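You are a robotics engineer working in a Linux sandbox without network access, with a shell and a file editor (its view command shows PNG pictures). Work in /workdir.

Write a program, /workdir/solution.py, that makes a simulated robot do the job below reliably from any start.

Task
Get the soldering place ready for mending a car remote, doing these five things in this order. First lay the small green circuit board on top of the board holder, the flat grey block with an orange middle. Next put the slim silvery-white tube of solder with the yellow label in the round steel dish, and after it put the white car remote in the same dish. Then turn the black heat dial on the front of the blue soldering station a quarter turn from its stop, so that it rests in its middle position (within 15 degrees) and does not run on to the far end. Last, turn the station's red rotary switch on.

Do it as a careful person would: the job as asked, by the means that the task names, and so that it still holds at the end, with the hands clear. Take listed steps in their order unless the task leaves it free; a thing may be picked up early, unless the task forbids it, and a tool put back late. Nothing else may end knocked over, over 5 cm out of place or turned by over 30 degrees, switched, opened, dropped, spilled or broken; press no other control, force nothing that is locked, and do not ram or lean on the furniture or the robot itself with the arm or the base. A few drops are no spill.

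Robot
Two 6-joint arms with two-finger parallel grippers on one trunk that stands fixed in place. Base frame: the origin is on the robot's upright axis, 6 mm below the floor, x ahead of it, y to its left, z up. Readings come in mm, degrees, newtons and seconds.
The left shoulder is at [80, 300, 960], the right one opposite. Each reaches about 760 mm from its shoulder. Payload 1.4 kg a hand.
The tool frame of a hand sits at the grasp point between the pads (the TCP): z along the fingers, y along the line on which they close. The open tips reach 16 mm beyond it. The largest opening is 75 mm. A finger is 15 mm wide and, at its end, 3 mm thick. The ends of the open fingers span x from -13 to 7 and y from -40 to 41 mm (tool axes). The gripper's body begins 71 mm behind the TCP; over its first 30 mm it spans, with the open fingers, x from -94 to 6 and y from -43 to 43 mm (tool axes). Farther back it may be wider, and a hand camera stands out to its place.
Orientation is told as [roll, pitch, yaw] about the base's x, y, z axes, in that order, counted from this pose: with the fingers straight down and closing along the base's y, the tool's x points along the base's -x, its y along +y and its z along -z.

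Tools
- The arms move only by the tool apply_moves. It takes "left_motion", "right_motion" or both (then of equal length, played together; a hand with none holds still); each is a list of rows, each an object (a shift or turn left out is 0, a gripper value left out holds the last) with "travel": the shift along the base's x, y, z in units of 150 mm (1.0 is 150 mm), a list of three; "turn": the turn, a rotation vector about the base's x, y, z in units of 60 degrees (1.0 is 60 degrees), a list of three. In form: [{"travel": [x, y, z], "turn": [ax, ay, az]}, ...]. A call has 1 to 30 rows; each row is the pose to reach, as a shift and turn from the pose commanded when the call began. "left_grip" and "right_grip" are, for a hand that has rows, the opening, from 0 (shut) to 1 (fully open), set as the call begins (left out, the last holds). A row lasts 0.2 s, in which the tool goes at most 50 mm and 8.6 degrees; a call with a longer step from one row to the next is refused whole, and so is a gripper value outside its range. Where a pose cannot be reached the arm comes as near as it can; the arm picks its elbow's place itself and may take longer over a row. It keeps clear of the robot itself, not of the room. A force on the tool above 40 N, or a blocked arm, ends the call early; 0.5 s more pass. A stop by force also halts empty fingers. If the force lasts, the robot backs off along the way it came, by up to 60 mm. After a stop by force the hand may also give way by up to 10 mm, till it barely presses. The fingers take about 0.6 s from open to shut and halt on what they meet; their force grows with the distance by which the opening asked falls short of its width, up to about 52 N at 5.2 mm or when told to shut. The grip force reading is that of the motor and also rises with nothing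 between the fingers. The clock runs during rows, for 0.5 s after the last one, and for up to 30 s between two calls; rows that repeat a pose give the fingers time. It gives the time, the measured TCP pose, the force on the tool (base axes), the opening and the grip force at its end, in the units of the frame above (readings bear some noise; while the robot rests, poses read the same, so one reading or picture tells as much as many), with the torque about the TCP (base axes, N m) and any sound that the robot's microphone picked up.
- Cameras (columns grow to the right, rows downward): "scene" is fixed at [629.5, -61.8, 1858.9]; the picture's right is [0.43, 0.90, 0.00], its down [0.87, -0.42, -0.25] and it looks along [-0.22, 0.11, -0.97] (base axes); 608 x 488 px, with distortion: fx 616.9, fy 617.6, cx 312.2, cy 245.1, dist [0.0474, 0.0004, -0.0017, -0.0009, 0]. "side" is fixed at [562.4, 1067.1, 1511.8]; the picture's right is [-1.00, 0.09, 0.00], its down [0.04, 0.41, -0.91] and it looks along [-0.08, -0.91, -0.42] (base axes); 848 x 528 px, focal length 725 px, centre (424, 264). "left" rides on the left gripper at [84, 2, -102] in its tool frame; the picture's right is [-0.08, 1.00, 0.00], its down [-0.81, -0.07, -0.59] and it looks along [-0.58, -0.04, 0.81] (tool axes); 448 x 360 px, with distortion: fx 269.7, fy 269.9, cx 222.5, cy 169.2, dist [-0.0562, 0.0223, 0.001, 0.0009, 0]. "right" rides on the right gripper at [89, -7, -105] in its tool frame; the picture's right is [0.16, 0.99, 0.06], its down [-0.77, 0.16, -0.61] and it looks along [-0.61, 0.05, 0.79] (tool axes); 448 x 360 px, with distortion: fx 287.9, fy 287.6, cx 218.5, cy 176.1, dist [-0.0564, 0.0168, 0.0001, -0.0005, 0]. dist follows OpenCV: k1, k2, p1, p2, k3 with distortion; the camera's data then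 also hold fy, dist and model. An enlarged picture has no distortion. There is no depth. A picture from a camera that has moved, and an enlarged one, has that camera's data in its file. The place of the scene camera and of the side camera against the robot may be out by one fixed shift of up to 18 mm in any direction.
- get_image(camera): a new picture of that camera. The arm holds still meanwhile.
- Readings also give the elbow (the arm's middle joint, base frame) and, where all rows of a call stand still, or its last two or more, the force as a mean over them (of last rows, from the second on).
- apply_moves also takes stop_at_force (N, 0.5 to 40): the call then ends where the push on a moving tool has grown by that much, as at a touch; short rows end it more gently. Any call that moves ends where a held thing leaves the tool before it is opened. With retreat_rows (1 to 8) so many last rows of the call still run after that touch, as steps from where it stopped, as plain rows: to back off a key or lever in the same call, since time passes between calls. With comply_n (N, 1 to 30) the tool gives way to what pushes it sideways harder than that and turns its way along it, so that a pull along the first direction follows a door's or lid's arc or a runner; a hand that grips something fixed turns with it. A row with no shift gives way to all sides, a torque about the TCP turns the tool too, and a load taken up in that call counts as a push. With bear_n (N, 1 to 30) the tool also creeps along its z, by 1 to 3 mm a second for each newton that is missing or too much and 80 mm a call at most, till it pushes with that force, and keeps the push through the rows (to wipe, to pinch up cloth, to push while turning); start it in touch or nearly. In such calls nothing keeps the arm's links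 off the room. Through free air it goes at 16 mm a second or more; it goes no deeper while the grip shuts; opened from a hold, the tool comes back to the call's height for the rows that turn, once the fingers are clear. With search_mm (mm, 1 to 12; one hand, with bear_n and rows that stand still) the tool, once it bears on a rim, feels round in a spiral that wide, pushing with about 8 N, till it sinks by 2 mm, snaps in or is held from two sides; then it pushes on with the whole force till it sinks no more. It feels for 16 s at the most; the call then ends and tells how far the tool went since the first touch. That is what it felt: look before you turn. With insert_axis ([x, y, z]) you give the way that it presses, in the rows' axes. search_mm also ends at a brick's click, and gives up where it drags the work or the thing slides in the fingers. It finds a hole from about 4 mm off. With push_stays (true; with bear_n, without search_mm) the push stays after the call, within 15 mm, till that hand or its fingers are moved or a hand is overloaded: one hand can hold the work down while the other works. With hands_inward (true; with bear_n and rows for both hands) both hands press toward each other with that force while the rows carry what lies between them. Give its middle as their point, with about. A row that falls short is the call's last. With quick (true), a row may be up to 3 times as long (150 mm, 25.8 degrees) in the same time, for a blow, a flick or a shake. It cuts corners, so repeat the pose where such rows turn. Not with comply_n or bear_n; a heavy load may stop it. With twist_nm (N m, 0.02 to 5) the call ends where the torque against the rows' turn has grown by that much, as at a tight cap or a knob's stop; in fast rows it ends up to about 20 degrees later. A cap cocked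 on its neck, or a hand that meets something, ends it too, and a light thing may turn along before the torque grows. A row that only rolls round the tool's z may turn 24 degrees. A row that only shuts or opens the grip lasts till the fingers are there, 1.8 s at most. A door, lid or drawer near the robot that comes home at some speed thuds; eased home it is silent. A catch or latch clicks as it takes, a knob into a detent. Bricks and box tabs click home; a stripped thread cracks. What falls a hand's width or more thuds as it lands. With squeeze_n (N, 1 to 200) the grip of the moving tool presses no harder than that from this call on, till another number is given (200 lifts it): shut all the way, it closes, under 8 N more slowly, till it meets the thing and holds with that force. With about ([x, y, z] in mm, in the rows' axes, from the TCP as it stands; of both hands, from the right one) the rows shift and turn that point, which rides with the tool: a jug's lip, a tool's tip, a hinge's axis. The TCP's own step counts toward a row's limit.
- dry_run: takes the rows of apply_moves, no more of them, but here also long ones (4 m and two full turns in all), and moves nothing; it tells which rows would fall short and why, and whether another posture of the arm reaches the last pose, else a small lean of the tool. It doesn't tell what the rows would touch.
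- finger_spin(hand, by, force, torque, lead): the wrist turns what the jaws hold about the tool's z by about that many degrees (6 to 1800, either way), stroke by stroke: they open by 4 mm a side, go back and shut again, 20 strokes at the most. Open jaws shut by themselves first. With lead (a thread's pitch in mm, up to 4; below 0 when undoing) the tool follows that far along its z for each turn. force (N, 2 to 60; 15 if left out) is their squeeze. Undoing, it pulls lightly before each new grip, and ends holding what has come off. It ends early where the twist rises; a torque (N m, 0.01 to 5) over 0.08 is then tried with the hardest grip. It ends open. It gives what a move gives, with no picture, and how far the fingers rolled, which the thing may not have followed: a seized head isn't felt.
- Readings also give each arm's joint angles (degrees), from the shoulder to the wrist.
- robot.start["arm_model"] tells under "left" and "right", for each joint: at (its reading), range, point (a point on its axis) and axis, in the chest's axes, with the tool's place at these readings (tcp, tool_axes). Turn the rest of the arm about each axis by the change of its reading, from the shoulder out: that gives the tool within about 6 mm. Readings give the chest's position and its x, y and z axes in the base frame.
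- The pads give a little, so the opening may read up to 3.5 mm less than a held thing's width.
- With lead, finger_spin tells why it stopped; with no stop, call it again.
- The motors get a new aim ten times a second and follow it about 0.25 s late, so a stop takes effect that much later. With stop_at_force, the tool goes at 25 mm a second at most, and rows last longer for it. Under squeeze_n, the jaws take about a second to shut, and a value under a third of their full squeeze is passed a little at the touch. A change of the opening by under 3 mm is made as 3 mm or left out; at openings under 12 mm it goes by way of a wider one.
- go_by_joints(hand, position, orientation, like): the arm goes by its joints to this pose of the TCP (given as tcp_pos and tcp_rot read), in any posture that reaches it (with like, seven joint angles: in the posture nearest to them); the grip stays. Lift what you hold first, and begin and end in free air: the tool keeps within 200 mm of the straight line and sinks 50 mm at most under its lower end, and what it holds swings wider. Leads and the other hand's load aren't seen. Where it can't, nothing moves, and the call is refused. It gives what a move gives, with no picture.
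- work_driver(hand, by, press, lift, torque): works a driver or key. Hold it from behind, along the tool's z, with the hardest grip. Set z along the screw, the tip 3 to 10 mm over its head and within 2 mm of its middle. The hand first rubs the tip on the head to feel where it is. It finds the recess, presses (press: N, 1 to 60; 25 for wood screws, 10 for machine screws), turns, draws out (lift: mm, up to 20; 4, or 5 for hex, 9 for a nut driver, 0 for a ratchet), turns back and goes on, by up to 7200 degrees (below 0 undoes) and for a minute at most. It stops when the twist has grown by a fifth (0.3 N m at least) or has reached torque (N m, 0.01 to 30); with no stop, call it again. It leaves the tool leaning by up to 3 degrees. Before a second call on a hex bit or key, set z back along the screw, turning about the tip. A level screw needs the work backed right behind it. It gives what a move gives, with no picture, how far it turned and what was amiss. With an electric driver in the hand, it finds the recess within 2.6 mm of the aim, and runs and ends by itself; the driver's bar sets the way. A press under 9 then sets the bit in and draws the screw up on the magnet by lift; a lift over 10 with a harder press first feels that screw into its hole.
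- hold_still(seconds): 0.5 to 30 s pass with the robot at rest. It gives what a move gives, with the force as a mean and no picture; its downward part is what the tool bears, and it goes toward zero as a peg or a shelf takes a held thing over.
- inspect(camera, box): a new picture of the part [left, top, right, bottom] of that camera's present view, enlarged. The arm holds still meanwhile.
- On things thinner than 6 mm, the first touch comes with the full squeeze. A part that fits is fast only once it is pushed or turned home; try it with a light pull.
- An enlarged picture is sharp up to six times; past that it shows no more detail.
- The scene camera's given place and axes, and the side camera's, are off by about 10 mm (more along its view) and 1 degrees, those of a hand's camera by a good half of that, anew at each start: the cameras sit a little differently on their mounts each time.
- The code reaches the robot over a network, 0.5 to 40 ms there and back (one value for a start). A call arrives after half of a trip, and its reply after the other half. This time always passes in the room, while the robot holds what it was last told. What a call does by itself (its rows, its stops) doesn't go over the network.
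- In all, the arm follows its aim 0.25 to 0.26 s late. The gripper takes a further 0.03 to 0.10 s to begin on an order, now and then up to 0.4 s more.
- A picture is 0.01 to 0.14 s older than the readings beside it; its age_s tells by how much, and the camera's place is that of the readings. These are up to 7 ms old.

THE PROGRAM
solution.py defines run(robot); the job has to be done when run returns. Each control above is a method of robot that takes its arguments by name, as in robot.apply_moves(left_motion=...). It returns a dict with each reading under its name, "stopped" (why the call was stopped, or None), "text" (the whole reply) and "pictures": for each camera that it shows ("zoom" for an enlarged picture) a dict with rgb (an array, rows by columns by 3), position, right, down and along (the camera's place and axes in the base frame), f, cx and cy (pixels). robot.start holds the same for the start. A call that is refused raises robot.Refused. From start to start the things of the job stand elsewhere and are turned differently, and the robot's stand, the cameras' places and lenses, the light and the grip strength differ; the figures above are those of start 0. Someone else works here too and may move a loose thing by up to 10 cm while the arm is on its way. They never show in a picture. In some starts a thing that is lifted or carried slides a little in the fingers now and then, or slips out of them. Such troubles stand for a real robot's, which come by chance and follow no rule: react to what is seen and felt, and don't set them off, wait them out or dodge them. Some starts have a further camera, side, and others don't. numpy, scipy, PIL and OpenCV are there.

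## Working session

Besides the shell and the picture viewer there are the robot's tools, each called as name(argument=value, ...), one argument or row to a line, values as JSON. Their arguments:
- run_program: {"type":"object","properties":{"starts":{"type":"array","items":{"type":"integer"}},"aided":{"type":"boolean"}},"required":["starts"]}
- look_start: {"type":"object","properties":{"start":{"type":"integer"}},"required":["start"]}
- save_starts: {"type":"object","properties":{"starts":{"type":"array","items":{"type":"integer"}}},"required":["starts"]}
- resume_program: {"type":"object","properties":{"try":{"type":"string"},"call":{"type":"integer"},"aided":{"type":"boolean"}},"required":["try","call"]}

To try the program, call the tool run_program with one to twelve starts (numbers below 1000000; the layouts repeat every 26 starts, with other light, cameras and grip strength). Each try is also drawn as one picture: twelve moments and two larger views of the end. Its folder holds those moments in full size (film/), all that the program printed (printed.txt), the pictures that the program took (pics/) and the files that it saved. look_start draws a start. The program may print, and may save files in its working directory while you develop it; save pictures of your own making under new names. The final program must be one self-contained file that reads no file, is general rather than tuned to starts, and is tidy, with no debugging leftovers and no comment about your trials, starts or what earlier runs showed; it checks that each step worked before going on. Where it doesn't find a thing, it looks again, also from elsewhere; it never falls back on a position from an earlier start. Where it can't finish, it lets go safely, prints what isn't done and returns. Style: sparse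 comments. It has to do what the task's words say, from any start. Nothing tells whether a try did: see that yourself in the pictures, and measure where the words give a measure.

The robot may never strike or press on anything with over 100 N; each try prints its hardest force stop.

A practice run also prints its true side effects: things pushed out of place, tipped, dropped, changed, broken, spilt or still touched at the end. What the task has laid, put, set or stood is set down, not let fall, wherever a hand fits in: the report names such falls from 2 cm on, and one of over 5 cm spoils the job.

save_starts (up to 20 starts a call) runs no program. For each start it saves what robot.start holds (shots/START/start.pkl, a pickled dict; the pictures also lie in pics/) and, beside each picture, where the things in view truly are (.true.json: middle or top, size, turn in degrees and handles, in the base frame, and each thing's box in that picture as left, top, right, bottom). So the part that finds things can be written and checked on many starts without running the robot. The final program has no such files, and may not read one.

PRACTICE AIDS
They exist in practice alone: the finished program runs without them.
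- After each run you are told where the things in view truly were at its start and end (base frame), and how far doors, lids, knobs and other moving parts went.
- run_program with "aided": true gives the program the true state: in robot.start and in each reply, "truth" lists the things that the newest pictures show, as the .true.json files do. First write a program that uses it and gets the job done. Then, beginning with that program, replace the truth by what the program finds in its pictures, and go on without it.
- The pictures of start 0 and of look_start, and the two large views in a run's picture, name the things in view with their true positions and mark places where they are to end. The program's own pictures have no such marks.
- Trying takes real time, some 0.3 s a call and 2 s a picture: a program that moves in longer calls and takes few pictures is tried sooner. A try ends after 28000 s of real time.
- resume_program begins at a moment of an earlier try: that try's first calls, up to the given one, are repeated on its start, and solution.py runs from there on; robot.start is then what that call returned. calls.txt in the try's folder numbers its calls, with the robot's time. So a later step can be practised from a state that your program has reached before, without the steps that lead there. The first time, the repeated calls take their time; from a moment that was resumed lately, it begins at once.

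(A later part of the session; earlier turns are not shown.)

View /tmp/a.png

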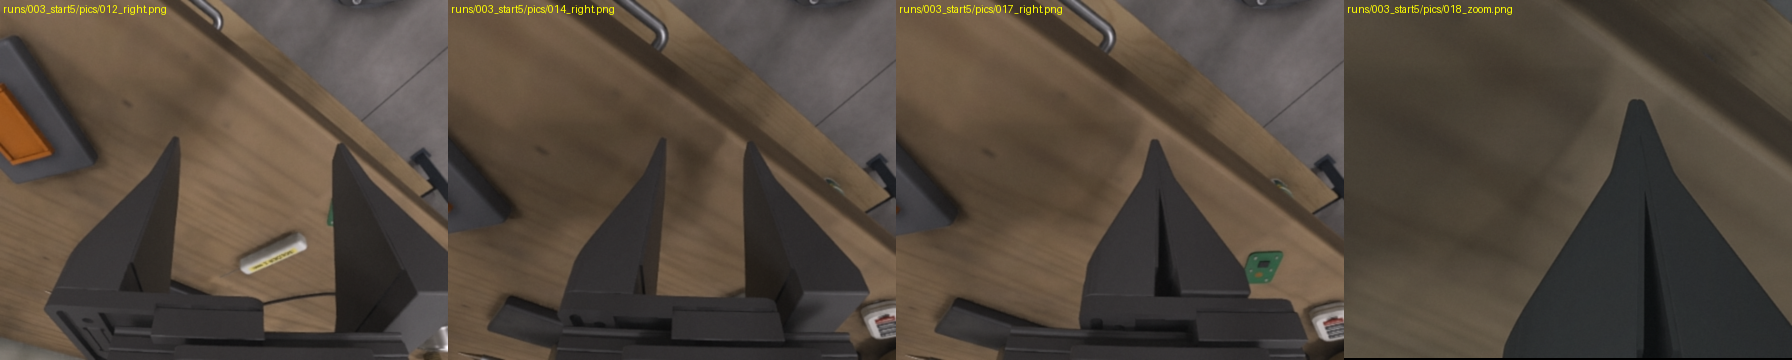

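View /tmp/b.png

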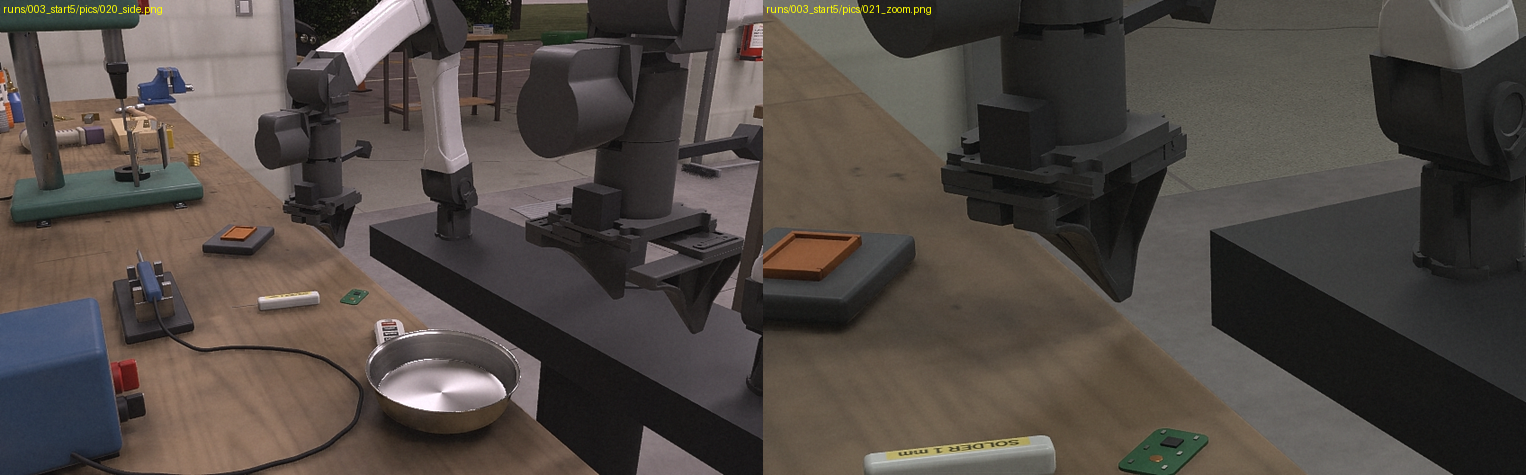

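```bash
cd /workdir; cat > dev/base.py <<'E'
import numpy as np, cv2, pickle
from scipy.spatial.transform import Rotation as Rot
R0 = np.diag([-1.0, 1.0, -1.0])
def rpy_to_R(rpy): return Rot.from_euler('xyz', rpy, degrees=True).as_matrix() @ R0
def R_to_rpy(R): return Rot.from_matrix(R @ R0).as_euler('xyz', degrees=True)
def rot(axis,deg): return Rot.from_euler(axis,deg,degrees=True).as_matrix()
def hand_R(head,lean,roll=0.0):
    return rot('z',head)@rot('y',-lean)@R0@rot('z',roll)
def project(p, P):
    P=np.atleast_2d(np.asarray(P,float))-p['position']
    x=P@p['right']/(P@p['along']); y=P@p['down']/(P@p['along'])
    if 'dist' in p:
        k1,k2,p1,p2,k3=p['dist']; r2=x*x+y*y; g=1+k1*r2+k2*r2*r2+k3*r2**3
        x,y=x*g+2*p1*x*y+p2*(r2+2*x*x), y*g+p1*(r2+2*y*y)+2*p2*x*y
    return np.c_[p['f']*x+p['cx'],p.get('fy',p['f'])*y+p['cy']]
L1,L2,L3,L4,OFF,BEND=264.0,252.2,74.0,166.3,44.0,13.76
LO=np.array([-148,-88,2,-88,2,-118.]);HI=np.array([173,118,175,88,178,118.])
def ik(side,p,R):
    s=1 if side=='left' else -1
    p=np.asarray(p,float)
    x,z=R[...,0],R[...,2]
    W=p-OFF*x-L4*z-np.array([60,300*s,960])
    h=np.arctan2(W[...,1],W[...,0]); c,sn=np.cos(h),np.sin(h)
    zr,zn=z[...,0]*c+z[...,1]*sn,-z[...,0]*sn+z[...,1]*c
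    a=np.arctan2(zr,z[...,2])
    r=np.hypot(W[...,0],W[...,1])-20-L3*np.sin(a); v=W[...,2]-L3*np.cos(a)
    d=np.hypot(r,v)
    bend=np.arccos(np.clip((d*d-L1*L1-L2*L2)/(2*L1*L2),-1,1))
    q2=np.arctan2(r,v)-np.arctan2(L2*np.sin(bend),L1+L2*np.cos(bend))
    q4=(a-q2-bend+np.pi)%(2*np.pi)-np.pi
    x0=np.stack([np.cos(a)*c,np.cos(a)*sn,-np.sin(a)],-1)
    q6=np.arctan2(np.sum(np.cross(x0,x)*z,-1),np.sum(x0*x,-1))
    q=np.degrees(np.stack([-s*h,q2,bend,q4,s*np.arcsin(np.clip(zn,-1,1)),-s*q6],-1))+[0,0,BEND,-BEND,90,0]
    return q,L1+L2-d
def fk(side,q):
    s=1 if side=='left' else -1
    R=rot('z',-s*q[0]); p=np.array([60,300*s,960])+R@[20,0,0]
    R=R@rot('y',q[1]); p=p+R@[0,0,L1]
    R=R@rot('y',q[2]-BEND); p=p+R@[0,0,L2]
    R=R@rot('y',q[3]+BEND); p=p+R@[0,0,L3]
    R=R@rot('x',-s*(q[4]-90))@rot('z',-s*q[5])
    return p+R@[OFF,0,L4],R
class A:
    def __init__(s,robot,h):
        s.r=robot;s.h=h;s.take(robot.start);s.log=[];s.cp=s.p.copy();s.cR=s.R.copy()
    def take(s,o):
        h=s.h;s.last=o
        s.p=np.array(o[h+'_tcp_pos']);s.R=rpy_to_R(o[h+'_tcp_rot']);s.q=np.delete(o[h+'_joint angles'],2);s.F=np.array(o[h+'_wrist_force']);s.gap=o[h+'_finger_gap']
    def play(s,poses,grip=None,frm=None,quiet=False,**kw):
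        p0,R0_=frm or (s.p,s.R)
        for i in range(0,len(poses),30):
            ch=poses[i:i+30]
            rows=[{'travel':[float(v) for v in (p-p0)/150],'turn':[float(v) for v in Rot.from_matrix(R@R0_.T).as_rotvec(degrees=True)/60]} for p,R in ch]
            k=dict(kw);k[s.h+'_motion']=rows
            if grip is not None: k[s.h+'_grip']=grip
            o=s.r.apply_moves(**k); s.take(o)
            s.cp=s.cp+ch[-1][0]-p0; s.cR=ch[-1][1]@R0_.T@s.cR
            p0,R0_=ch[-1]
        h=s.h
        extra=[l for l in o['text'].split('\n') if not l.startswith(('left_','right_','time','chest')) and 'joints allow' not in l]
        s.log.append((s.cp.copy(),s.cR.copy(),{k:v for k,v in o.items() if k not in('pictures','truth')}))
        if not quiet: print(h[0],'cmd',np.round(s.cp,1),np.round(R_to_rpy(s.cR),1),'->',o[h+'_tcp_pos'],o[h+'_tcp_rot'],'F',o[h+'_wrist_force'],'T',o[h+'_torque'],'gap',o[h+'_finger_gap'],o[h+'_finger_force'],'q',s.q,o['stopped'],'t',o['time'],*extra)
        return o
    def go(s,p,R=None,grip=None,step=40,hold=0,cmd=False,**kw):
        p0,Ra=(s.cp,s.cR) if cmd else (s.p,s.R)
        R=Ra if R is None else R
        d=np.asarray(p,float)-p0; rv=Rot.from_matrix(R@Ra.T).as_rotvec()
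        n=int(max(1,np.ceil(np.linalg.norm(d)/step),np.ceil(np.degrees(np.linalg.norm(rv))/8)))
        return s.play([(p0+d*min(1,k/n),Rot.from_rotvec(rv*min(1,k/n)).as_matrix()@Ra) for k in range(1,n+1+hold)],grip,(p0,Ra),**kw)
    def by(s,d,**kw): return s.go(s.cp+np.array(d,float),cmd=True,**kw)
    def goj(s,p,R,grip=None,hold=0,cmd=False,**kw):
        q1,sl=ik(s.h,p,R); q0=ik(s.h,s.cp,s.cR)[0] if cmd else s.q
        for n in range(1,200):
            P=[fk(s.h,q0+(q1-q0)*k/n) for k in range(n+1)]
            if all(np.linalg.norm(a[0]-b[0])<42 and Rot.from_matrix(a[1]@b[1].T).magnitude()<np.radians(8.2) for a,b in zip(P,P[1:])): break
        return s.play(P[1:]+[P[-1]]*hold,grip,P[0],**kw)
def ok(side,p,R,m=3,sl=4):
    q,s=ik(side,p,R)
    return (s>sl)&np.all((q>LO+m)&(q<HI-m),-1)
def park(a):
    s=1 if a.h=='left' else -1
    if a.p[2]<1000: a.go([a.p[0],a.p[1],1005],cmd=True)
    a.goj([250,500*s,1050],hand_R(45*s,20),cmd=True)
E
cat > dev/truth.py <<'E'
import json,glob
def truth(i):
    T={}
    for f in glob.glob(f'/workdir/shots/{i%26}/pics/*.true.json'):
        for t in json.load(open(f))['things']: T.setdefault(t['name'],t)
    return T
E
cat > dev/k1.py <<'E'
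from base import *
from truth import truth
for i in [0,5,11]:
    s=pickle.load(open(f'../shots/{i}/start.pkl','rb'))
    for h in ['left','right']:
        q=np.delete(s['arm_model'][h]['at'],2); p,R=fk(h,q)
        print(p.round(1),s[h+'_tcp_pos'],R_to_rpy(R).round(1),s[h+'_tcp_rot'],(ik(h,p,R)[0]-q).round(2))
for i in range(26):
    T=truth(i);o=f'{i:2d} '
    for n in ['soldering heat dial','soldering station switch']:
        t=T[n];ax=np.array(t['axis']);tip=np.array(t['pivot'])-17*ax+[0,0,6]
        for h in ['left','right']:
            best=None
            for al in range(70,0,-2):
                Rs=np.array([hand_R(hd,90-al,ro) for hd in range(-50,51,10) for ro in range(-105,106,15)])
                k=ok(h,tip-16*Rs[...,2],Rs,3,2)
                if k.any(): best=al;break
            o+=f' {h[0]} {np.hypot(tip[0]-60,tip[1]-(300 if h=="left" else -300)):.0f} al={best}'
        d=np.array(T['steel parts dish']['centre'])-t['pivot']
        o+=f' dish {d[:2]} |'
    r=T.get('iron rest')
    print(o, (np.array(r['centre'])-t['pivot'])[:2] if r else '')
E
cd dev; python3 k1.py
```

```text
[301.7 302.4 889.7] [301.7, 302.2, 889.6] [0.4 0.9 0. ] [0.4, 0.9, 0.0] [ 0.  0.  0. -0.  0.  0.]
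[ 302.4 -301.3  884.3] [302.4, -301.2, 884.4] [-0.4  0.7  0.2] [-0.4, 0.7, 0.2] [-0.  0.  0.  0.  0. -0.]
[ 306.6  298.  1033.1] [306.5, 298.0, 1033.1] [-0.3 -0.4 -0.5] [-0.3, -0.4, -0.5] [-0.  0.  0.  0.  0. -0.]
[ 236.5 -463.  1034.2] [236.4, -463.1, 1034.1] [-0.5  0.1 -0.3] [-0.5, 0.1, -0.3] [-0. -0.  0. -0.  0. -0.]
[ 235.5  458.2 1034.7] [235.6, 458.2, 1034.9] [-0.7  0.   0.4] [-0.8, 0.0, 0.4] [-0.  0. -0.  0.  0. -0.]
[ 305.9 -302.4  884.3] [306.0, -302.4, 884.1] [-0.4 -0.2  0. ] [-0.4, -0.2, 0.0] [ 0. -0. -0.  0.  0.  0.]
 0  l 704 al=44 r 781 al=18 dish [-225.  113.] | l 723 al=40 r 754 al=30 dish [-225.  171.] | [ -61. -210.]
 1  l 644 al=58 r 790 al=12 dish [-166.   79.] | l 662 al=54 r 760 al=28 dish [-170.  137.] | [ -45. -214.]
 2  l 745 al=34 r 754 al=30 dish [-260.  121.] | l 764 al=26 r 727 al=38 dish [-254.  179.] | [ -81. -203.]
 3  l 654 al=56 r 794 al=8 dish [-130.   79.] | l 672 al=52 r 765 al=26 dish [-134.  137.] | [ -44. -214.]
 4  l 718 al=40 r 739 al=36 dish [-137.   44.] | l 741 al=34 r 714 al=42 dish [-136.  102.] | [ -64. -209.]
 5  l 677 al=52 r 720 al=42 dish [-282.  113.] | l 696 al=48 r 689 al=48 dish [-277.  171.] | 
 6  l 714 al=42 r 731 al=38 dish [-282.   32.] | l 736 al=36 r 704 al=46 dish [-279.   90.] | [ -71. -207.]
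 7  l 773 al=24 r 807 al=None dish [-230.  104.] | l 789 al=14 r 779 al=20 dish [-224.  162.] | [ -80. -203.]
 8  l 705 al=44 r 759 al=28 dish [-202.  121.] | l 722 al=40 r 728 al=38 dish [-197.  178.] | [ -76. -205.]
 9  l 764 al=28 r 786 al=16 dish [-149.   56.] | l 785 al=18 r 762 al=28 dish [-147.  114.] | [ -67. -208.]
10  l 733 al=36 r 912 al=None dish [-150.   38.] | l 744 al=34 r 882 al=None dish [-154.   96.] | 
11  l 651 al=56 r 766 al=26 dish [-169.    0.] | l 672 al=52 r 738 al=36 dish [-173.   58.] | [ -45. -214.]
12  l 732 al=38 r 725 al=40 dish [-183.  -21.] | l 756 al=30 r 701 al=46 dish [-180.   37.] | 
13  l 661 al=54 r 805 al=None dish [-163.   81.] | l 678 al=50 r 776 al=22 dish [-167.  139.] | [ -45. -214.]
14  l 698 al=46 r 739 al=34 dish [-174.   13.] | l 722 al=40 r 714 al=42 dish [-175.   71.] | [ -58. -211.]
15  l 777 al=20 r 818 al=None dish [-271.  114.] | l 792 al=10 r 790 al=12 dish [-266.  172.] | [ -77. -204.]
16  l 735 al=36 r 825 al=None dish [-267.   81.] | l 758 al=30 r 804 al=None dish [-274.  138.] | [ -36. -216.]
17  l 686 al=48 r 789 al=14 dish [-120.   76.] | l 698 al=46 r 754 al=30 dish [-114.  134.] | 
18  l 705 al=44 r 872 al=None dish [-156.   38.] | l 719 al=40 r 844 al=None dish [-162.   95.] | [ -41. -215.]
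19  l 766 al=26 r 827 al=None dish [-243.   69.] | l 787 al=14 r 805 al=None dish [-246.  127.] | [ -48. -213.]
20  l 666 al=54 r 755 al=30 dish [-258.   91.] | l 691 al=48 r 731 al=38 dish [-264.  149.] | [ -40. -215.]
21  l 728 al=40 r 815 al=None dish [-113.   88.] | l 750 al=32 r 791 al=12 dish [-118.  146.] | [ -43. -214.]
22  l 640 al=60 r 786 al=16 dish [-131.  106.] | l 660 al=54 r 758 al=30 dish [-138.  164.] | [ -35. -216.]
23  l 678 al=50 r 814 al=None dish [-133.   34.] | l 696 al=46 r 786 al=16 dish [-138.   92.] | [ -43. -214.]
24  l 695 al=46 r 722 al=40 dish [-226.   91.] | l 722 al=40 r 700 al=46 dish [-229.  149.] | [ -48. -213.]
25  l 656 al=56 r 740 al=36 dish [-184.  117.] | l 673 al=52 r 707 al=44 dish [-180.  175.] | 
```

```bash
cd /workdir; cat dev/base.py > solution.py; cat >> solution.py <<'E'
def run(robot):
    T={t['name']:t for t in robot.start['truth']}
    zt=T['board holder']['foot_top_z'][0]
    L=A(robot,'left');R=A(robot,'right')
    park(L);park(R)
    D={'T':T,'scene':[],'hand':[]}
    o=robot.get_image(camera='scene');D['scene'].append((o['pictures']['scene'],o['truth']))
    for box in [[0,0,324,260],[284,0,608,260],[0,228,324,488],[284,228,608,488]]:
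        o=robot.inspect(camera='scene',box=box);D['scene'].append((o['pictures']['zoom'],o['truth']))
    rng=np.random.default_rng(1)
    xe=min(T[n]['centre'][0] for n in ['car remote','remote circuit board'])
    for a in (R,L):
        s=1 if a.h=='left' else -1
        n=0
        while n<22:
            nm=rng.choice(['car remote','solder dispenser']+(['remote circuit board','board holder'] if s<0 else []))
            p=np.array(T[nm]['centre'])+np.r_[rng.uniform(-60,20),rng.uniform(-40,40),0];p[2]=zt+rng.uniform(95,135)
            hd=np.degrees(np.arctan2(p[1]-300*s,p[0]-60))+rng.uniform(-85,85)
            Rm=hand_R(hd,rng.uniform(-10,35))
            if not ok(a.h,p,Rm): continue
            n+=1
            a.goj(p,Rm,cmd=True,hold=1)
            o=robot.get_image(camera=a.h)
            D['hand'].append((a.h,o['pictures'][a.h],o['truth'],a.log[-1]))
        if s<0:
            p=np.array(T['remote circuit board']['centre'])+[20,-60,60]
            a.goj(p,hand_R(20,15),cmd=True,grip=0.5)
            print('steps')
            for ax in range(3):
                for d in [1.5]*5+[-1.5]*5:
                    a.by(np.eye(3)[ax]*d)
            print('touch')
            a.by([0,0,-25])
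            for k in range(12): a.by([0,0,-3])
            for k in range(6): a.by([0,0,5])
            a.by([0,0,-40],step=4,stop_at_force=5)
            a.by([0,0,0])
            a.by([0,0,90])
        park(a)
    D['logs']={'left':L.log,'right':R.log}
    pickle.dump(D,open('data.pkl','wb'))
E
```

```text
(no output)
```

run_program(
  starts=[4],
  aided=true,
)

```text
start 4: the program crashed; ended at 88 s after 88 calls; force stops 0; side effects: none; picture: runs/004_start4/film.png
truly, at the start (base frame, mm): remote circuit board middle [424.0, -105.0, 906.0], turned 81.0 degrees; board holder middle [492.0, -327.0, 915.0], turned 89.0 degrees; solder dispenser middle [527.0, -136.0, 912.0], turned 2.0 degrees; steel parts dish middle [603.0, 69.0, 927.0], turned -51.0 degrees; car remote middle [415.0, 33.0, 911.0], turned 146.0 degrees; soldering heat dial middle [730.0, 25.0, 934.0], turned to 0.0 degrees (shut 0.0, open 180.0); soldering station switch middle [729.0, -33.0, 934.0], turned to 0.0 degrees (shut 0.0, open 90.0); grimy lock cylinder middle [500.0, 254.0, 920.0], turned -55.0 degrees; grimy lock cylinder middle [556.0, 219.0, 920.0], turned 22.0 degrees; service bench drivers drawer middle [561.0, 353.0, 794.0], slid to 0.0 (shut 0.0, open 320.0); service bench pliers drawer middle [548.0, -392.0, 794.0], slid to 0.0 (shut 0.0, open 320.0); iron rest middle [675.0, -242.0, 933.0], turned -91.0 degrees; soldering iron middle [675.0, -257.0, 953.0], turned -91.0 degrees; soldering iron lead middle [619.0, 15.0, 911.0]
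truly, at the end (base frame, mm): remote circuit board middle [424.0, -105.0, 906.0], turned 81.0 degrees; board holder middle [492.0, -327.0, 915.0], turned 89.0 degrees; solder dispenser middle [527.0, -136.0, 912.0], turned 2.0 degrees; steel parts dish middle [603.0, 69.0, 927.0], turned -51.0 degrees; car remote middle [415.0, 33.0, 911.0], turned 146.0 degrees; soldering heat dial middle [730.0, 25.0, 934.0], turned to 0.0 degrees (shut 0.0, open 180.0); soldering station switch middle [729.0, -33.0, 934.0], turned to 0.0 degrees (shut 0.0, open 90.0); soldering iron middle [675.0, -257.0, 953.0], turned -91.0 degrees; iron rest middle [675.0, -242.0, 933.0], turned -91.0 degrees; soldering iron lead middle [619.0, 15.0, 911.0]; ultrasonic start key middle [543.0, 470.0, 974.0], slid to -0.0 (shut 0.0, open 3.0); grimy lock cylinder middle [500.0, 254.0, 920.0], turned -55.0 degrees; soldering station middle [800.0, -4.0, 959.0], turned -91.0 degrees; grimy lock cylinder middle [556.0, 219.0, 920.0], turned 22.0 degrees; ultrasonic cleaner lid middle [663.0, 528.0, 1059.0], turned to -0.0 degrees (shut 0.0, open 95.0); service bench drivers drawer middle [561.0, 353.0, 794.0], slid to 0.0 (shut 0.0, open 320.0)
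truly, parts that move: soldering heat dial turns from 0 (shut) to 180 (open) degrees: 0 at the start, 0 to 0 on the way, 0 at the end; soldering station switch turns from 0 (shut) to 90 (open) degrees: 0 at the start, 0 to 0 on the way, 0 at the end; service bench drivers drawer slides from 0 (shut) to 320 (open) mm: 0 at the start, 0 to 0 on the way, 0 at the end; service bench pliers drawer slides from 0 (shut) to 320 (open) mm: 0 at the start, 0 to 0 on the way, 0 at the end; ultrasonic cleaner lid turns from 0 (shut) to 95 (open) degrees: -0 at the start, -0 to -0 on the way, -0 at the end; drill press guard turns from 0 (shut) to 110 (open) degrees: 0 at the start, 0 to 0 on the way, 0 at the end; ultrasonic start key slides from 0 (shut) to 3 (open) mm: -0 at the start, -0 to -0 on the way, -0 at the end
[1.2, 1.3, 1.7] T [0.04, 0.07, 0.01] gap 38.1 0.1 q [19.5 26.5 73.3 65.6 89.4 -0.5] None t 82.9
r cmd [ 444. -165.  969.] [  0. -15.  20.] -> [443.5, -162.6, 968.7] [0.5, -14.7, 20.1] F [2.1, 1.2, 1.4] T [0.01, 0.04, -0.02] gap 38.1 0.1 q [19.5 26.4 73.7 65.2 89.4 -0.5] None t 83.6
r cmd [ 444.  -165.   967.5] [  0. -15.  20.] -> [443.9, -162.5, 967.2] [0.5, -14.7, 20.1] F [3.1, 0.7, 1.5] T [0.03, 0.03, -0.01] gap 38.1 0.0 q [19.5 26.4 74.1 64.8 89.4 -0.5] None t 84.3
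r cmd [ 444. -165.  966.] [  0. -15.  20.] -> [443.5, -162.8, 964.6] [0.5, -14.5, 20.1] F [4.1, 2.0, 1.1] T [0.05, 0.06, -0.05] gap 38.1 0.0 q [19.5 26.4 74.6 64.4 89.4 -0.5] None t 85.1
touch
r cmd [ 444. -165.  941.] [  0. -15.  20.] -> [444.1, -162.7, 941.7] [0.5, -14.8, 20.1] F [-0.6, 1.1, -0.4] T [0.03, 0.07, -0.01] gap 38.1 0.1 q [19.5 26.4 80.  58.9 89.4 -0.6] None t 85.8
r cmd [ 444. -165.  938.] [  0. -15.  20.] -> [443.8, -162.9, 938.8] [0.4, -14.7, 20.1] F [-0.3, 0.6, 0.3] T [0.03, 0.09, -0.05] gap 38.1 0.1 q [19.5 26.4 80.6 58.3 89.4 -0.6] None t 86.5
r cmd [ 444. -165.  935.] [  0. -15.  20.] -> [443.7, -163.2, 935.1] [0.4, -14.7, 20.1] F [-1.5, 0.4, 0.3] T [0.0, 0.06, -0.04] gap 38.1 0.1 q [19.4 26.4 81.5 57.4 89.4 -0.6] None t 87.2
r cmd [ 444. -165.  932.] [ -0. -15.  20.] -> [444.4, -163.0, 932.7] [0.4, -14.9, 20.1] F [1.3, 1.4, 1.6] T [-0.03, 0.01, 0.01] gap 38.1 0.1 q [19.4 26.4 82.  56.8 89.4 -0.6] None t 87.9
Traceback (most recent call last):
  File "solution.py", line 117, in run
    for k in range(12): a.by([0,0,-3])
                        ~~~~^^^^^^^^^^
  File "solution.py", line 70, in by
    def by(s,d,**kw): return s.go(s.cp+np.array(d,float),cmd=True,**kw)
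                             ~~~~^^^^^^^^^^^^^^^^^^^^^^^^^^^^^^^^^^^^^^
  File "solution.py", line 67, in go
    d=np.asarray(p,float)-p0; rv=Rot.from_matrix(R@Ra.T).as_rotvec()
                                 ~~~~~~~~~~~~~~~^^^^^^^^
  File "scipy/spatial/transform/_rotation.pyx", line 1143, in scipy.spatial.transform._rotation.Rotation.from_matrix
ValueError: Non-positive determinant (left-handed or null coordinate frame) in rotation matrix 0: [[ 2.59373017e-04  2.53180499e-04 -3.26470915e-06]
 [ 2.53180499e-04  2.47135828e-04 -3.18676439e-06]
 [-3.26470915e-06 -3.18676439e-06  4.10926549e-08]].
```

```bash
cd /workdir; sed -i 's/s.cR=ch\[-1\]\[1\]@R0_.T@s.cR/s.cR=Rot.from_matrix(ch[-1][1]@R0_.T@s.cR).as_matrix()/' dev/base.py solution.py
```

```text
(no output)
```

run_program(
  starts=[4],
  aided=true,
)

```text
start 4: the program ran to its end; ended at 151 s after 152 calls; force stops 0; side effects: none; picture: runs/005_start4/film.png
truly, at the start (base frame, mm): remote circuit board middle [424.0, -105.0, 906.0], turned 81.0 degrees; board holder middle [492.0, -327.0, 915.0], turned 89.0 degrees; solder dispenser middle [527.0, -136.0, 912.0], turned 2.0 degrees; steel parts dish middle [603.0, 69.0, 927.0], turned -51.0 degrees; car remote middle [415.0, 33.0, 911.0], turned 146.0 degrees; soldering heat dial middle [730.0, 25.0, 934.0], turned to 0.0 degrees (shut 0.0, open 180.0); soldering station switch middle [729.0, -33.0, 934.0], turned to 0.0 degrees (shut 0.0, open 90.0); grimy lock cylinder middle [500.0, 254.0, 920.0], turned -55.0 degrees; grimy lock cylinder middle [556.0, 219.0, 920.0], turned 22.0 degrees; service bench drivers drawer middle [561.0, 353.0, 794.0], slid to 0.0 (shut 0.0, open 320.0); service bench pliers drawer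 middle [548.0, -392.0, 794.0], slid to 0.0 (shut 0.0, open 320.0); iron rest middle [675.0, -242.0, 933.0], turned -91.0 degrees; soldering iron middle [675.0, -257.0, 953.0], turned -91.0 degrees; soldering iron lead middle [619.0, 15.0, 911.0]
truly, at the end (base frame, mm): remote circuit board middle [429.0, -174.0, 906.0], turned 82.0 degrees; board holder middle [492.0, -327.0, 915.0], turned 89.0 degrees; solder dispenser middle [527.0, -136.0, 912.0], turned 2.0 degrees; steel parts dish middle [603.0, 69.0, 927.0], turned -51.0 degrees; car remote middle [415.0, 33.0, 911.0], turned 146.0 degrees; soldering heat dial middle [730.0, 25.0, 934.0], turned to 0.0 degrees (shut 0.0, open 180.0); soldering station switch middle [729.0, -33.0, 934.0], turned to 0.0 degrees (shut 0.0, open 90.0); ultrasonic start key middle [543.0, 470.0, 974.0], slid to -0.0 (shut 0.0, open 3.0); grimy lock cylinder middle [500.0, 254.0, 920.0], turned -55.0 degrees; ultrasonic cleaner lid middle [663.0, 528.0, 1059.0], turned to -0.0 degrees (shut 0.0, open 95.0); grimy lock cylinder middle [556.0, 219.0, 920.0], turned 22.0 degrees; service bench pliers drawer middle [548.0, -392.0, 794.0], slid to 0.0 (shut 0.0, open 320.0); drill press guard middle [570.0, -806.0, 1009.0], turned to 0.0 degrees (shut 0.0, open 110.0)
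truly, parts that move: soldering heat dial turns from 0 (shut) to 180 (open) degrees: 0 at the start, 0 to 0 on the way, 0 at the end; soldering station switch turns from 0 (shut) to 90 (open) degrees: 0 at the start, 0 to 0 on the way, 0 at the end; service bench drivers drawer slides from 0 (shut) to 320 (open) mm: 0 at the start, 0 to 0 on the way, 0 at the end; service bench pliers drawer slides from 0 (shut) to 320 (open) mm: 0 at the start, 0 to 0 on the way, 0 at the end; ultrasonic cleaner lid turns from 0 (shut) to 95 (open) degrees: -0 at the start, -0 to -0 on the way, -0 at the end; drill press guard turns from 0 (shut) to 110 (open) degrees: 0 at the start, 0 to 0 on the way, 0 at the end; ultrasonic start key slides from 0 (shut) to 3 (open) mm: -0 at the start, -0 to -0 on the way, -0 at the end
 F [-1.4, 2.1, -1.9] T [-0.03, 0.0, -0.05] gap 74.9 0.1 q [ 40.4  25.7  62.7  70.4 112.5  43.7] None t 128.7
l cmd [ 396.5   13.2 1010.4] [  0.  -28.5   0.6] -> [395.4, 10.3, 1013.5] [0.1, -28.3, 0.7] F [0.0, 0.5, 1.6] T [0.04, -0.02, 0.04] gap 74.9 0.1 q [ 44.5  27.5  63.5  68.3 109.8  41.6] None t 129.9
l cmd [ 434.9   17.  1017.7] [  0.  -20.8 -15.4] -> [434.7, 13.1, 1017.5] [0.3, -20.6, -15.7] F [-9.2, 6.2, -4.3] T [-0.11, -0.09, 0.12] gap 74.9 0.0 q [38.4 44.7 33.  83.4 98.1 21.4] None t 131.2
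l cmd [ 381.7   30.  1018.2] [  0.  -25.4 -69.8] -> [381.9, 26.8, 1012.3] [0.3, -23.9, -70.0] F [4.8, -2.5, 2.1] T [0.1, 0.0, 0.07] gap 74.9 0.0 q [ 38.5  23.3  69.3  66.5  78.1 -29.2] None t 133.3
l cmd [ 411.4   36.6 1017.5] [ -0.  -20.7 -42.6] -> [408.4, 32.5, 1019.3] [-0.1, -20.7, -43.4] F [-5.0, 4.2, -3.1] T [-0.05, -0.02, -0.08] gap 74.9 0.1 q [37.2 30.6 56.6 72.3 87.7 -5.8] None t 134.9
l cmd [ 387.3   15.  1001.1] [ -0.  -18.3 -20.3] -> [388.2, 12.8, 1001.9] [-0.2, -18.2, -20.7] F [-3.1, 3.4, 0.0] T [-0.01, 0.05, -0.04] gap 74.9 0.0 q [41.6 32.  57.9 73.  96.2 19.9] None t 136.2
l cmd [ 399.8   18.5 1038.3] [ -0.  -29.9 -59. ] -> [399.4, 14.0, 1031.0] [0.5, -28.4, -59.5] F [5.8, -4.6, 3.3] T [0.09, 0.01, 0.04] gap 74.9 0.0 q [ 38.4  24.1  65.2  63.8  80.6 -18.7] None t 138.1
l cmd [ 428.3   21.4 1015.7] [ -0.  -27.2 -59.3] -> [427.1, 20.3, 1016.0] [0.7, -26.8, -59.7] F [-7.1, 4.9, -4.4] T [-0.04, -0.07, -0.01] gap 74.9 0.1 q [ 35.7  30.   59.5  65.5  80.1 -21.6] None t 139.1
l cmd [ 409.9   58.3 1010.2] [ -0.  -23.6 -80.6] -> [412.7, 54.5, 1004.4] [0.3, -22.5, -80.9] F [6.6, -4.8, 2.8] T [0.01, -0.06, 0.03] gap 74.9 0.0 q [ 32.6  28.9  62.3  73.2  73.6 -46. ] None t 140.4
l cmd [ 393.8    9.  1009.5] [  0.  -31.9  24.2] -> [391.8, 5.9, 1008.4] [-0.1, -31.1, 23.7] F [1.4, -1.4, 2.6] T [0.01, 0.06, 0.01] gap 74.9 0.0 q [ 47.4  34.1  54.2  80.6 119.2  68.3] None t 143.9
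l cmd [ 367.4   28.3 1015.8] [  0.  -19.7  14.3] -> [366.3, 22.6, 1009.9] [0.4, -19.3, 14.1] F [2.4, -4.1, 2.4] T [0.05, -0.02, 0.06] gap 74.9 0.2 q [ 43.8  29.5  59.4  80.9 106.5  56.5] None t 145.1
l cmd [ 409.    56.4 1001.1] [ -0.  -17.9 -55. ] -> [407.7, 53.9, 1002.5] [0.6, -17.6, -55.4] F [-6.8, 3.9, -3.9] T [0.02, -0.05, 0.09] gap 74.9 0.1 q [ 35.1  29.5  61.6  72.2  84.6 -19.4] None t 147.6
l cmd [ 250.  500. 1050.] [ -0. -20.  45.] -> [251.5, 496.5, 1049.5] [0.1, -19.4, 44.0] F [0.7, 3.0, 1.1] T [-0.01, -0.06, -0.09] gap 74.9 0.1 q [-45.8  -5.8  93.9  72.5  89.6  -1.6] None t 151.1
```

```bash
cd /workdir; cat > dev/showlog.py <<'E'
import pickle,sys,numpy as np
from base import *
D=pickle.load(open(sys.argv[1],'rb'));h=sys.argv[2];a,b=int(sys.argv[3]),int(sys.argv[4])
np.set_printoptions(precision=1,suppress=True)
for cp,cR,o in D['logs'][h][a:b]:
    print(cp,np.array(o[h+'_tcp_pos'])-cp,np.array(o[h+'_wrist_force']),np.delete(o[h+'_joint angles'],2)-ik(h,cp,cR)[0],o['stopped'] or '')
E
cd dev; python3 showlog.py ../runs/005_start4/data.pkl right 24 78 | tr -s ' '
```

```text
[ 444. -165. 966.] [ 0.8 0.3 -2.5] [7.1 1.5 1.4] [-0.2 0.4 -0.1 -0.1 -0.4 -0.4] 
[ 445.5 -165. 966. ] [-0.7 0.4 -2.9] [-2.5 -2.7 -2.3] [-0.1 0.1 0.4 -0.2 -0.4 -0.3] 
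[ 447. -165. 966.] [-1.9 0.2 -2.6] [-1.9 -0.7 -1.8] [-0. -0.2 0.8 -0.4 -0.5 -0.3] 
[ 448.5 -165. 966. ] [-1.8 0.9 -0.5] [-2.6 -2.6 -2.2] [ 0. -0.5 0.9 -0.5 -0.4 -0.2] 
[ 450. -165. 966.] [-1.4 1.2 2.4] [-9.1 -3.7 -4.1] [ 0. -0.8 0.7 -0.5 -0.4 -0.1] 
[ 451.5 -165. 966. ] [-0.4 0.6 2.9] [-9.6 -3.2 -4.5] [-0. -0.8 0.5 -0.4 -0.4 -0.1] 
[ 450. -165. 966.] [0.8 1.1 3.1] [-0.9 -0.6 0.5] [-0.1 -0.4 -0. -0.3 -0.5 -0.1] 
[ 448.5 -165. 966. ] [0.6 0.9 1.5] [6. 2. 2.] [-0.1 -0.2 -0. -0.2 -0.5 -0.2] 
[ 447. -165. 966.] [ 0.2 0.1 -2. ] [5.2 2.2 2.1] [-0.1 0.2 0.2 -0.2 -0.5 -0.3] 
[ 445.5 -165. 966. ] [-0.8 0.4 -3.9] [5.5 1.2 1. ] [-0.1 0.3 0.4 -0.1 -0.4 -0.3] 
[ 444. -165. 966.] [-0.7 -0.1 -3.5] [6.5 2.1 1.6] [-0.2 0.3 0.4 -0.2 -0.5 -0.4] 
[ 444. -163.5 966. ] [-1.1 -0.8 -3.4] [ 3.4 -0.4 0.6] [-0.3 0.1 0.5 -0.1 -0.5 -0.4] 
[ 444. -162. 966.] [-1.1 -1.5 -3.7] [ 1.1 0.9 -0.6] [-0.3 0. 0.7 -0.3 -0.5 -0.6] 
[ 444. -160.5 966. ] [-1.7 -0.8 -3.4] [ 0.9 -0.2 0.6] [-0.3 -0.1 0.9 -0.4 -0.6 -0.5] 
[ 444. -159. 966.] [-2. -1.6 -3.4] [ 0.3 -0.5 -1.1] [-0.3 -0.2 1. -0.4 -0.5 -0.5] 
[ 444. -157.5 966. ] [-1.9 -1.3 -2.5] [ 1.1 -1.2 -1.1] [-0.3 -0.4 1. -0.5 -0.6 -0.4] 
[ 444. -159. 966.] [-1.7 -0.1 -2.6] [0.4 1.4 0. ] [-0.2 -0.2 0.8 -0.4 -0.5 -0.3] 
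[ 444. -160.5 966. ] [-1.5 0.9 -2.8] [-0.5 0.5 0.3] [ 0. -0.1 0.7 -0.4 -0.5 -0.1] 
[ 444. -162. 966.] [-1.4 1.8 -2.5] [1.9 1.1 0.1] [ 0.1 0. 0.5 -0.3 -0.4 0. ] 
[ 444. -163.5 966. ] [-1.3 2.8 -2.6] [ 1.1 0.5 -0.4] [ 0.2 0.1 0.3 -0.2 -0.4 0.1] 
[ 444. -165. 966.] [-0.5 2.9 -2.7] [1.9 1.8 0.8] [ 0.2 0.3 0.1 -0.2 -0.3 0.1] 
[ 444. -165. 967.5] [-0.6 2.9 -4.1] [2.9 0.7 0.5] [ 0.2 0.3 0.5 -0.5 -0.3 0.1] 
[ 444. -165. 969.] [-1.6 2.2 -5.5] [4.8 1.6 0. ] [ 0.2 0.2 0.9 -0.7 -0.3 0. ] 
[ 444. -165. 970.5] [-2. 1.8 -5.9] [-1.2 1. -1.7] [ 0.1 0.2 0.9 -0.6 -0.3 0. ] 
[ 444. -165. 972.] [-1.1 2. -5.1] [-1.6 -0.1 -2.6] [ 0.2 0.3 0.8 -0.6 -0.3 0. ] 
[ 444. -165. 973.5] [-1.4 1.9 -5.3] [-1.4 0.5 -3.1] [ 0.1 0.3 0.9 -0.6 -0.3 0. ] 
[ 444. -165. 972.] [-1.4 2.2 -3.9] [-3. -1.6 -2.6] [ 0.2 0.3 0.5 -0.3 -0.3 0. ] 
[ 444. -165. 970.5] [-1.4 2. -2.4] [0.4 1. 0.8] [ 0.2 0.3 0.1 -0. -0.3 0. ] 
[ 444. -165. 969.] [-0. 2.5 -0.6] [2.1 1.2 1.3] [ 0.2 0.2 -0.2 0. -0.3 0. ] 
[ 444. -165. 967.5] [-0.8 2.4 -2.5] [4.1 0.8 1.4] [ 0.2 0.3 0.2 -0.1 -0.3 0. ] 
[ 444. -165. 966.] [-0.3 2.4 -1.8] [4.4 1.6 0.8] [ 0.2 0.3 0. 0. -0.3 0. ] 
[ 444. -165. 941.] [-0.1 2.5 0.2] [4.4 1.6 2.2] [ 0.2 0.3 -0.4 0.2 -0.3 0. ] 
[ 444. -165. 938.] [-0.6 1.6 -0.2] [ 3.3 1.7 -0.2] [ 0.1 0.1 -0.3 0.3 -0.3 -0.1] 
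[ 444. -165. 935.] [ 0.1 1.9 -0.1] [1.5 0.2 2.7] [ 0.1 0.2 -0.2 0. -0.3 -0.1] 
[ 444. -165. 932.] [-0.8 1.5 -0.2] [1.8 1.3 0.3] [ 0.1 0. 0. 0.1 -0.3 -0.1] 
[ 444. -165. 929.] [0.1 2. 0.1] [3.2 1.8 1.6] [ 0.1 -0. 0. -0.2 -0.3 -0.1] 
[ 444. -165. 926.] [-0.3 2.2 -0.3] [1.4 1.4 1. ] [ 0.1 -0.1 0.2 -0.3 -0.3 0. ] 
[ 444. -165. 923.] [0.3 2.1 1.9] [0.8 1.3 1. ] [ 0.1 -0.2 -0.1 0. -0.3 -0.1] 
[ 444. -165. 920.] [0.2 2.3 2.4] [-0.6 0. 1.1] [ 0.2 -0.3 -0.1 -0. -0.3 0. ] 
[ 444. -165. 917.] [0.9 2.4 3.7] [2.4 2.2 2.2] [ 0.1 -0.4 -0.2 0. -0.3 -0.1] 
[ 444. -165. 914.] [1.2 2.2 5.3] [1.1 2.3 3.7] [ 0.1 -0.5 -0.5 0.2 -0.3 -0.1] 
[ 444. -165. 911.] [0.8 2.9 8.2] [6.1 1.1 6.4] [ 0.2 -0.8 -0.7 0.5 -0.3 0. ] 
[ 444. -165. 908.] [ 0.9 2.4 10.9] [2.9 1.7 7.4] [ 0.1 -1.3 -0.5 0.4 -0.3 -0.1] 
[ 444. -165. 905.] [ 0.8 2.7 13.7] [ 3.6 0.8 11.5] [ 0.2 -1.4 -0.9 1. -0.3 0. ] 
[ 444. -165. 910.] [0.9 2.3 9. ] [-0.6 0.3 4.7] [ 0.1 -1.3 0. -0.1 -0.3 -0.1] 
[ 444. -165. 915.] [0.8 2.3 4.2] [-3.3 -0.6 0.1] [ 0.1 -1.1 0.8 -1.1 -0.3 -0.1] 
[ 444. -165. 920.] [-1.3 1.8 0.9] [-4.6 -1.5 -0.6] [ 0.1 -0.8 1.1 -0.9 -0.3 -0.1] 
[ 444. -165. 925.] [-1.4 1.4 -0.7] [-3.7 -0.9 -1.2] [ 0.1 -0.6 1.2 -1.1 -0.3 -0.1] 
[ 444. -165. 930.] [-2.1 1.4 -2.7] [-2.7 -1.4 -1.3] [ 0.1 -0.5 1.4 -1.2 -0.3 -0.1] 
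[ 444. -165. 935.] [-0.9 1.6 -1.6] [-3.7 -1.3 -1.6] [ 0.1 -0.4 1. -1. -0.3 -0.1] 
[ 444. -165. 895.] [-2.9 1.2 25.4] [-3.4 -0.1 -0.4] [ 0.1 -1.8 -3.3 4.8 -0.3 -0.1] stopped in row 7 (right hand): the force on the tool changed by as much as was asked; the commanded pose now lies on the row's line, as far along as the tool got
[ 444. -165. 895.] [-2.9 1.2 25.4] [-2.8 0.3 0. ] [ 0.1 -1.8 -3.3 4.8 -0.3 -0.1] 
[ 444. -165. 985.] [-1.8 1.1 27.1] [-6.6 -2.4 -4. ] [ 0. 0.2 -6.3 5.5 -0.4 -0.2] 
[ 250. -500. 1050.] [ 2. -2.4 24. ] [ 2.7 -0.9 3.5] [ 0.1 2. -7.5 5.1 0.2 0.2] 
```

```bash
cd /workdir; cat > dev/reg.py <<'E'
from base import *
def ortho(p,z,x0,y0,nx,ny,res):
    X,Y=np.meshgrid(x0+res*np.arange(nx),y0+res*np.arange(ny),indexing='ij')
    P=np.c_[X.ravel(),Y.ravel(),np.full(X.size,z)]
    uv=project(p,P).astype(np.float32)
    d=P-p['position'];front=(d@p['along'])>0.55*np.linalg.norm(d,axis=1)
    h,w=p['rgb'].shape[:2]
    m=(front&(uv[:,0]>1)&(uv[:,0]<w-2)&(uv[:,1]>1)&(uv[:,1]<h-2)).reshape(nx,ny)
    im=cv2.remap(p['rgb'],uv[:,0].reshape(nx,ny),uv[:,1].reshape(nx,ny),cv2.INTER_LINEAR)
    im[~m]=0
    return im,m
E
cat > dev/v1.py <<'E'
from reg import *
D=pickle.load(open('../runs/005_start4/data.pkl','rb'))
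acc=0;cnt=0
for p,t in D['scene'][1:]:
    im,m=ortho(p,904,300,-450,450,700,1.0);acc=acc+im.astype(float);cnt=cnt+m
O=(acc/np.maximum(cnt,1)[...,None]).astype(np.uint8)
g=np.log(O.mean(2)+5).astype(np.float32);hp=cv2.GaussianBlur(g,(0,0),1.2)-cv2.GaussianBlur(g,(0,0),6)
H=np.clip(128+hp*1500,0,255).astype(np.uint8)
top=np.hstack([O,np.dstack([H]*3)])
ims=[D['hand'][k][1]['rgb'] for k in (0,3,30)]
bot=np.hstack(ims+[np.zeros((360,1400-448*3,3),np.uint8)])
cv2.imwrite('/tmp/a.png',np.vstack([top,bot])[...,::-1])
print([(t['name'],t.get('box')) for t in D['hand'][0][2]])
E
cd dev; python3 v1.py
```

```text
[('remote circuit board', None), ('board holder', None), ('solder dispenser', None), ('steel parts dish', None), ('car remote', None), ('soldering heat dial', None), ('soldering station switch', None), ('soldering iron lead', None), ('grimy lock cylinder', None), ('grimy lock cylinder', None), ('ultrasonic start key', None), ('sponge', None), ('soldering iron', None), ('iron rest', None), ('soldering station', None), ('ultrasonic cleaner lid', None)]
```

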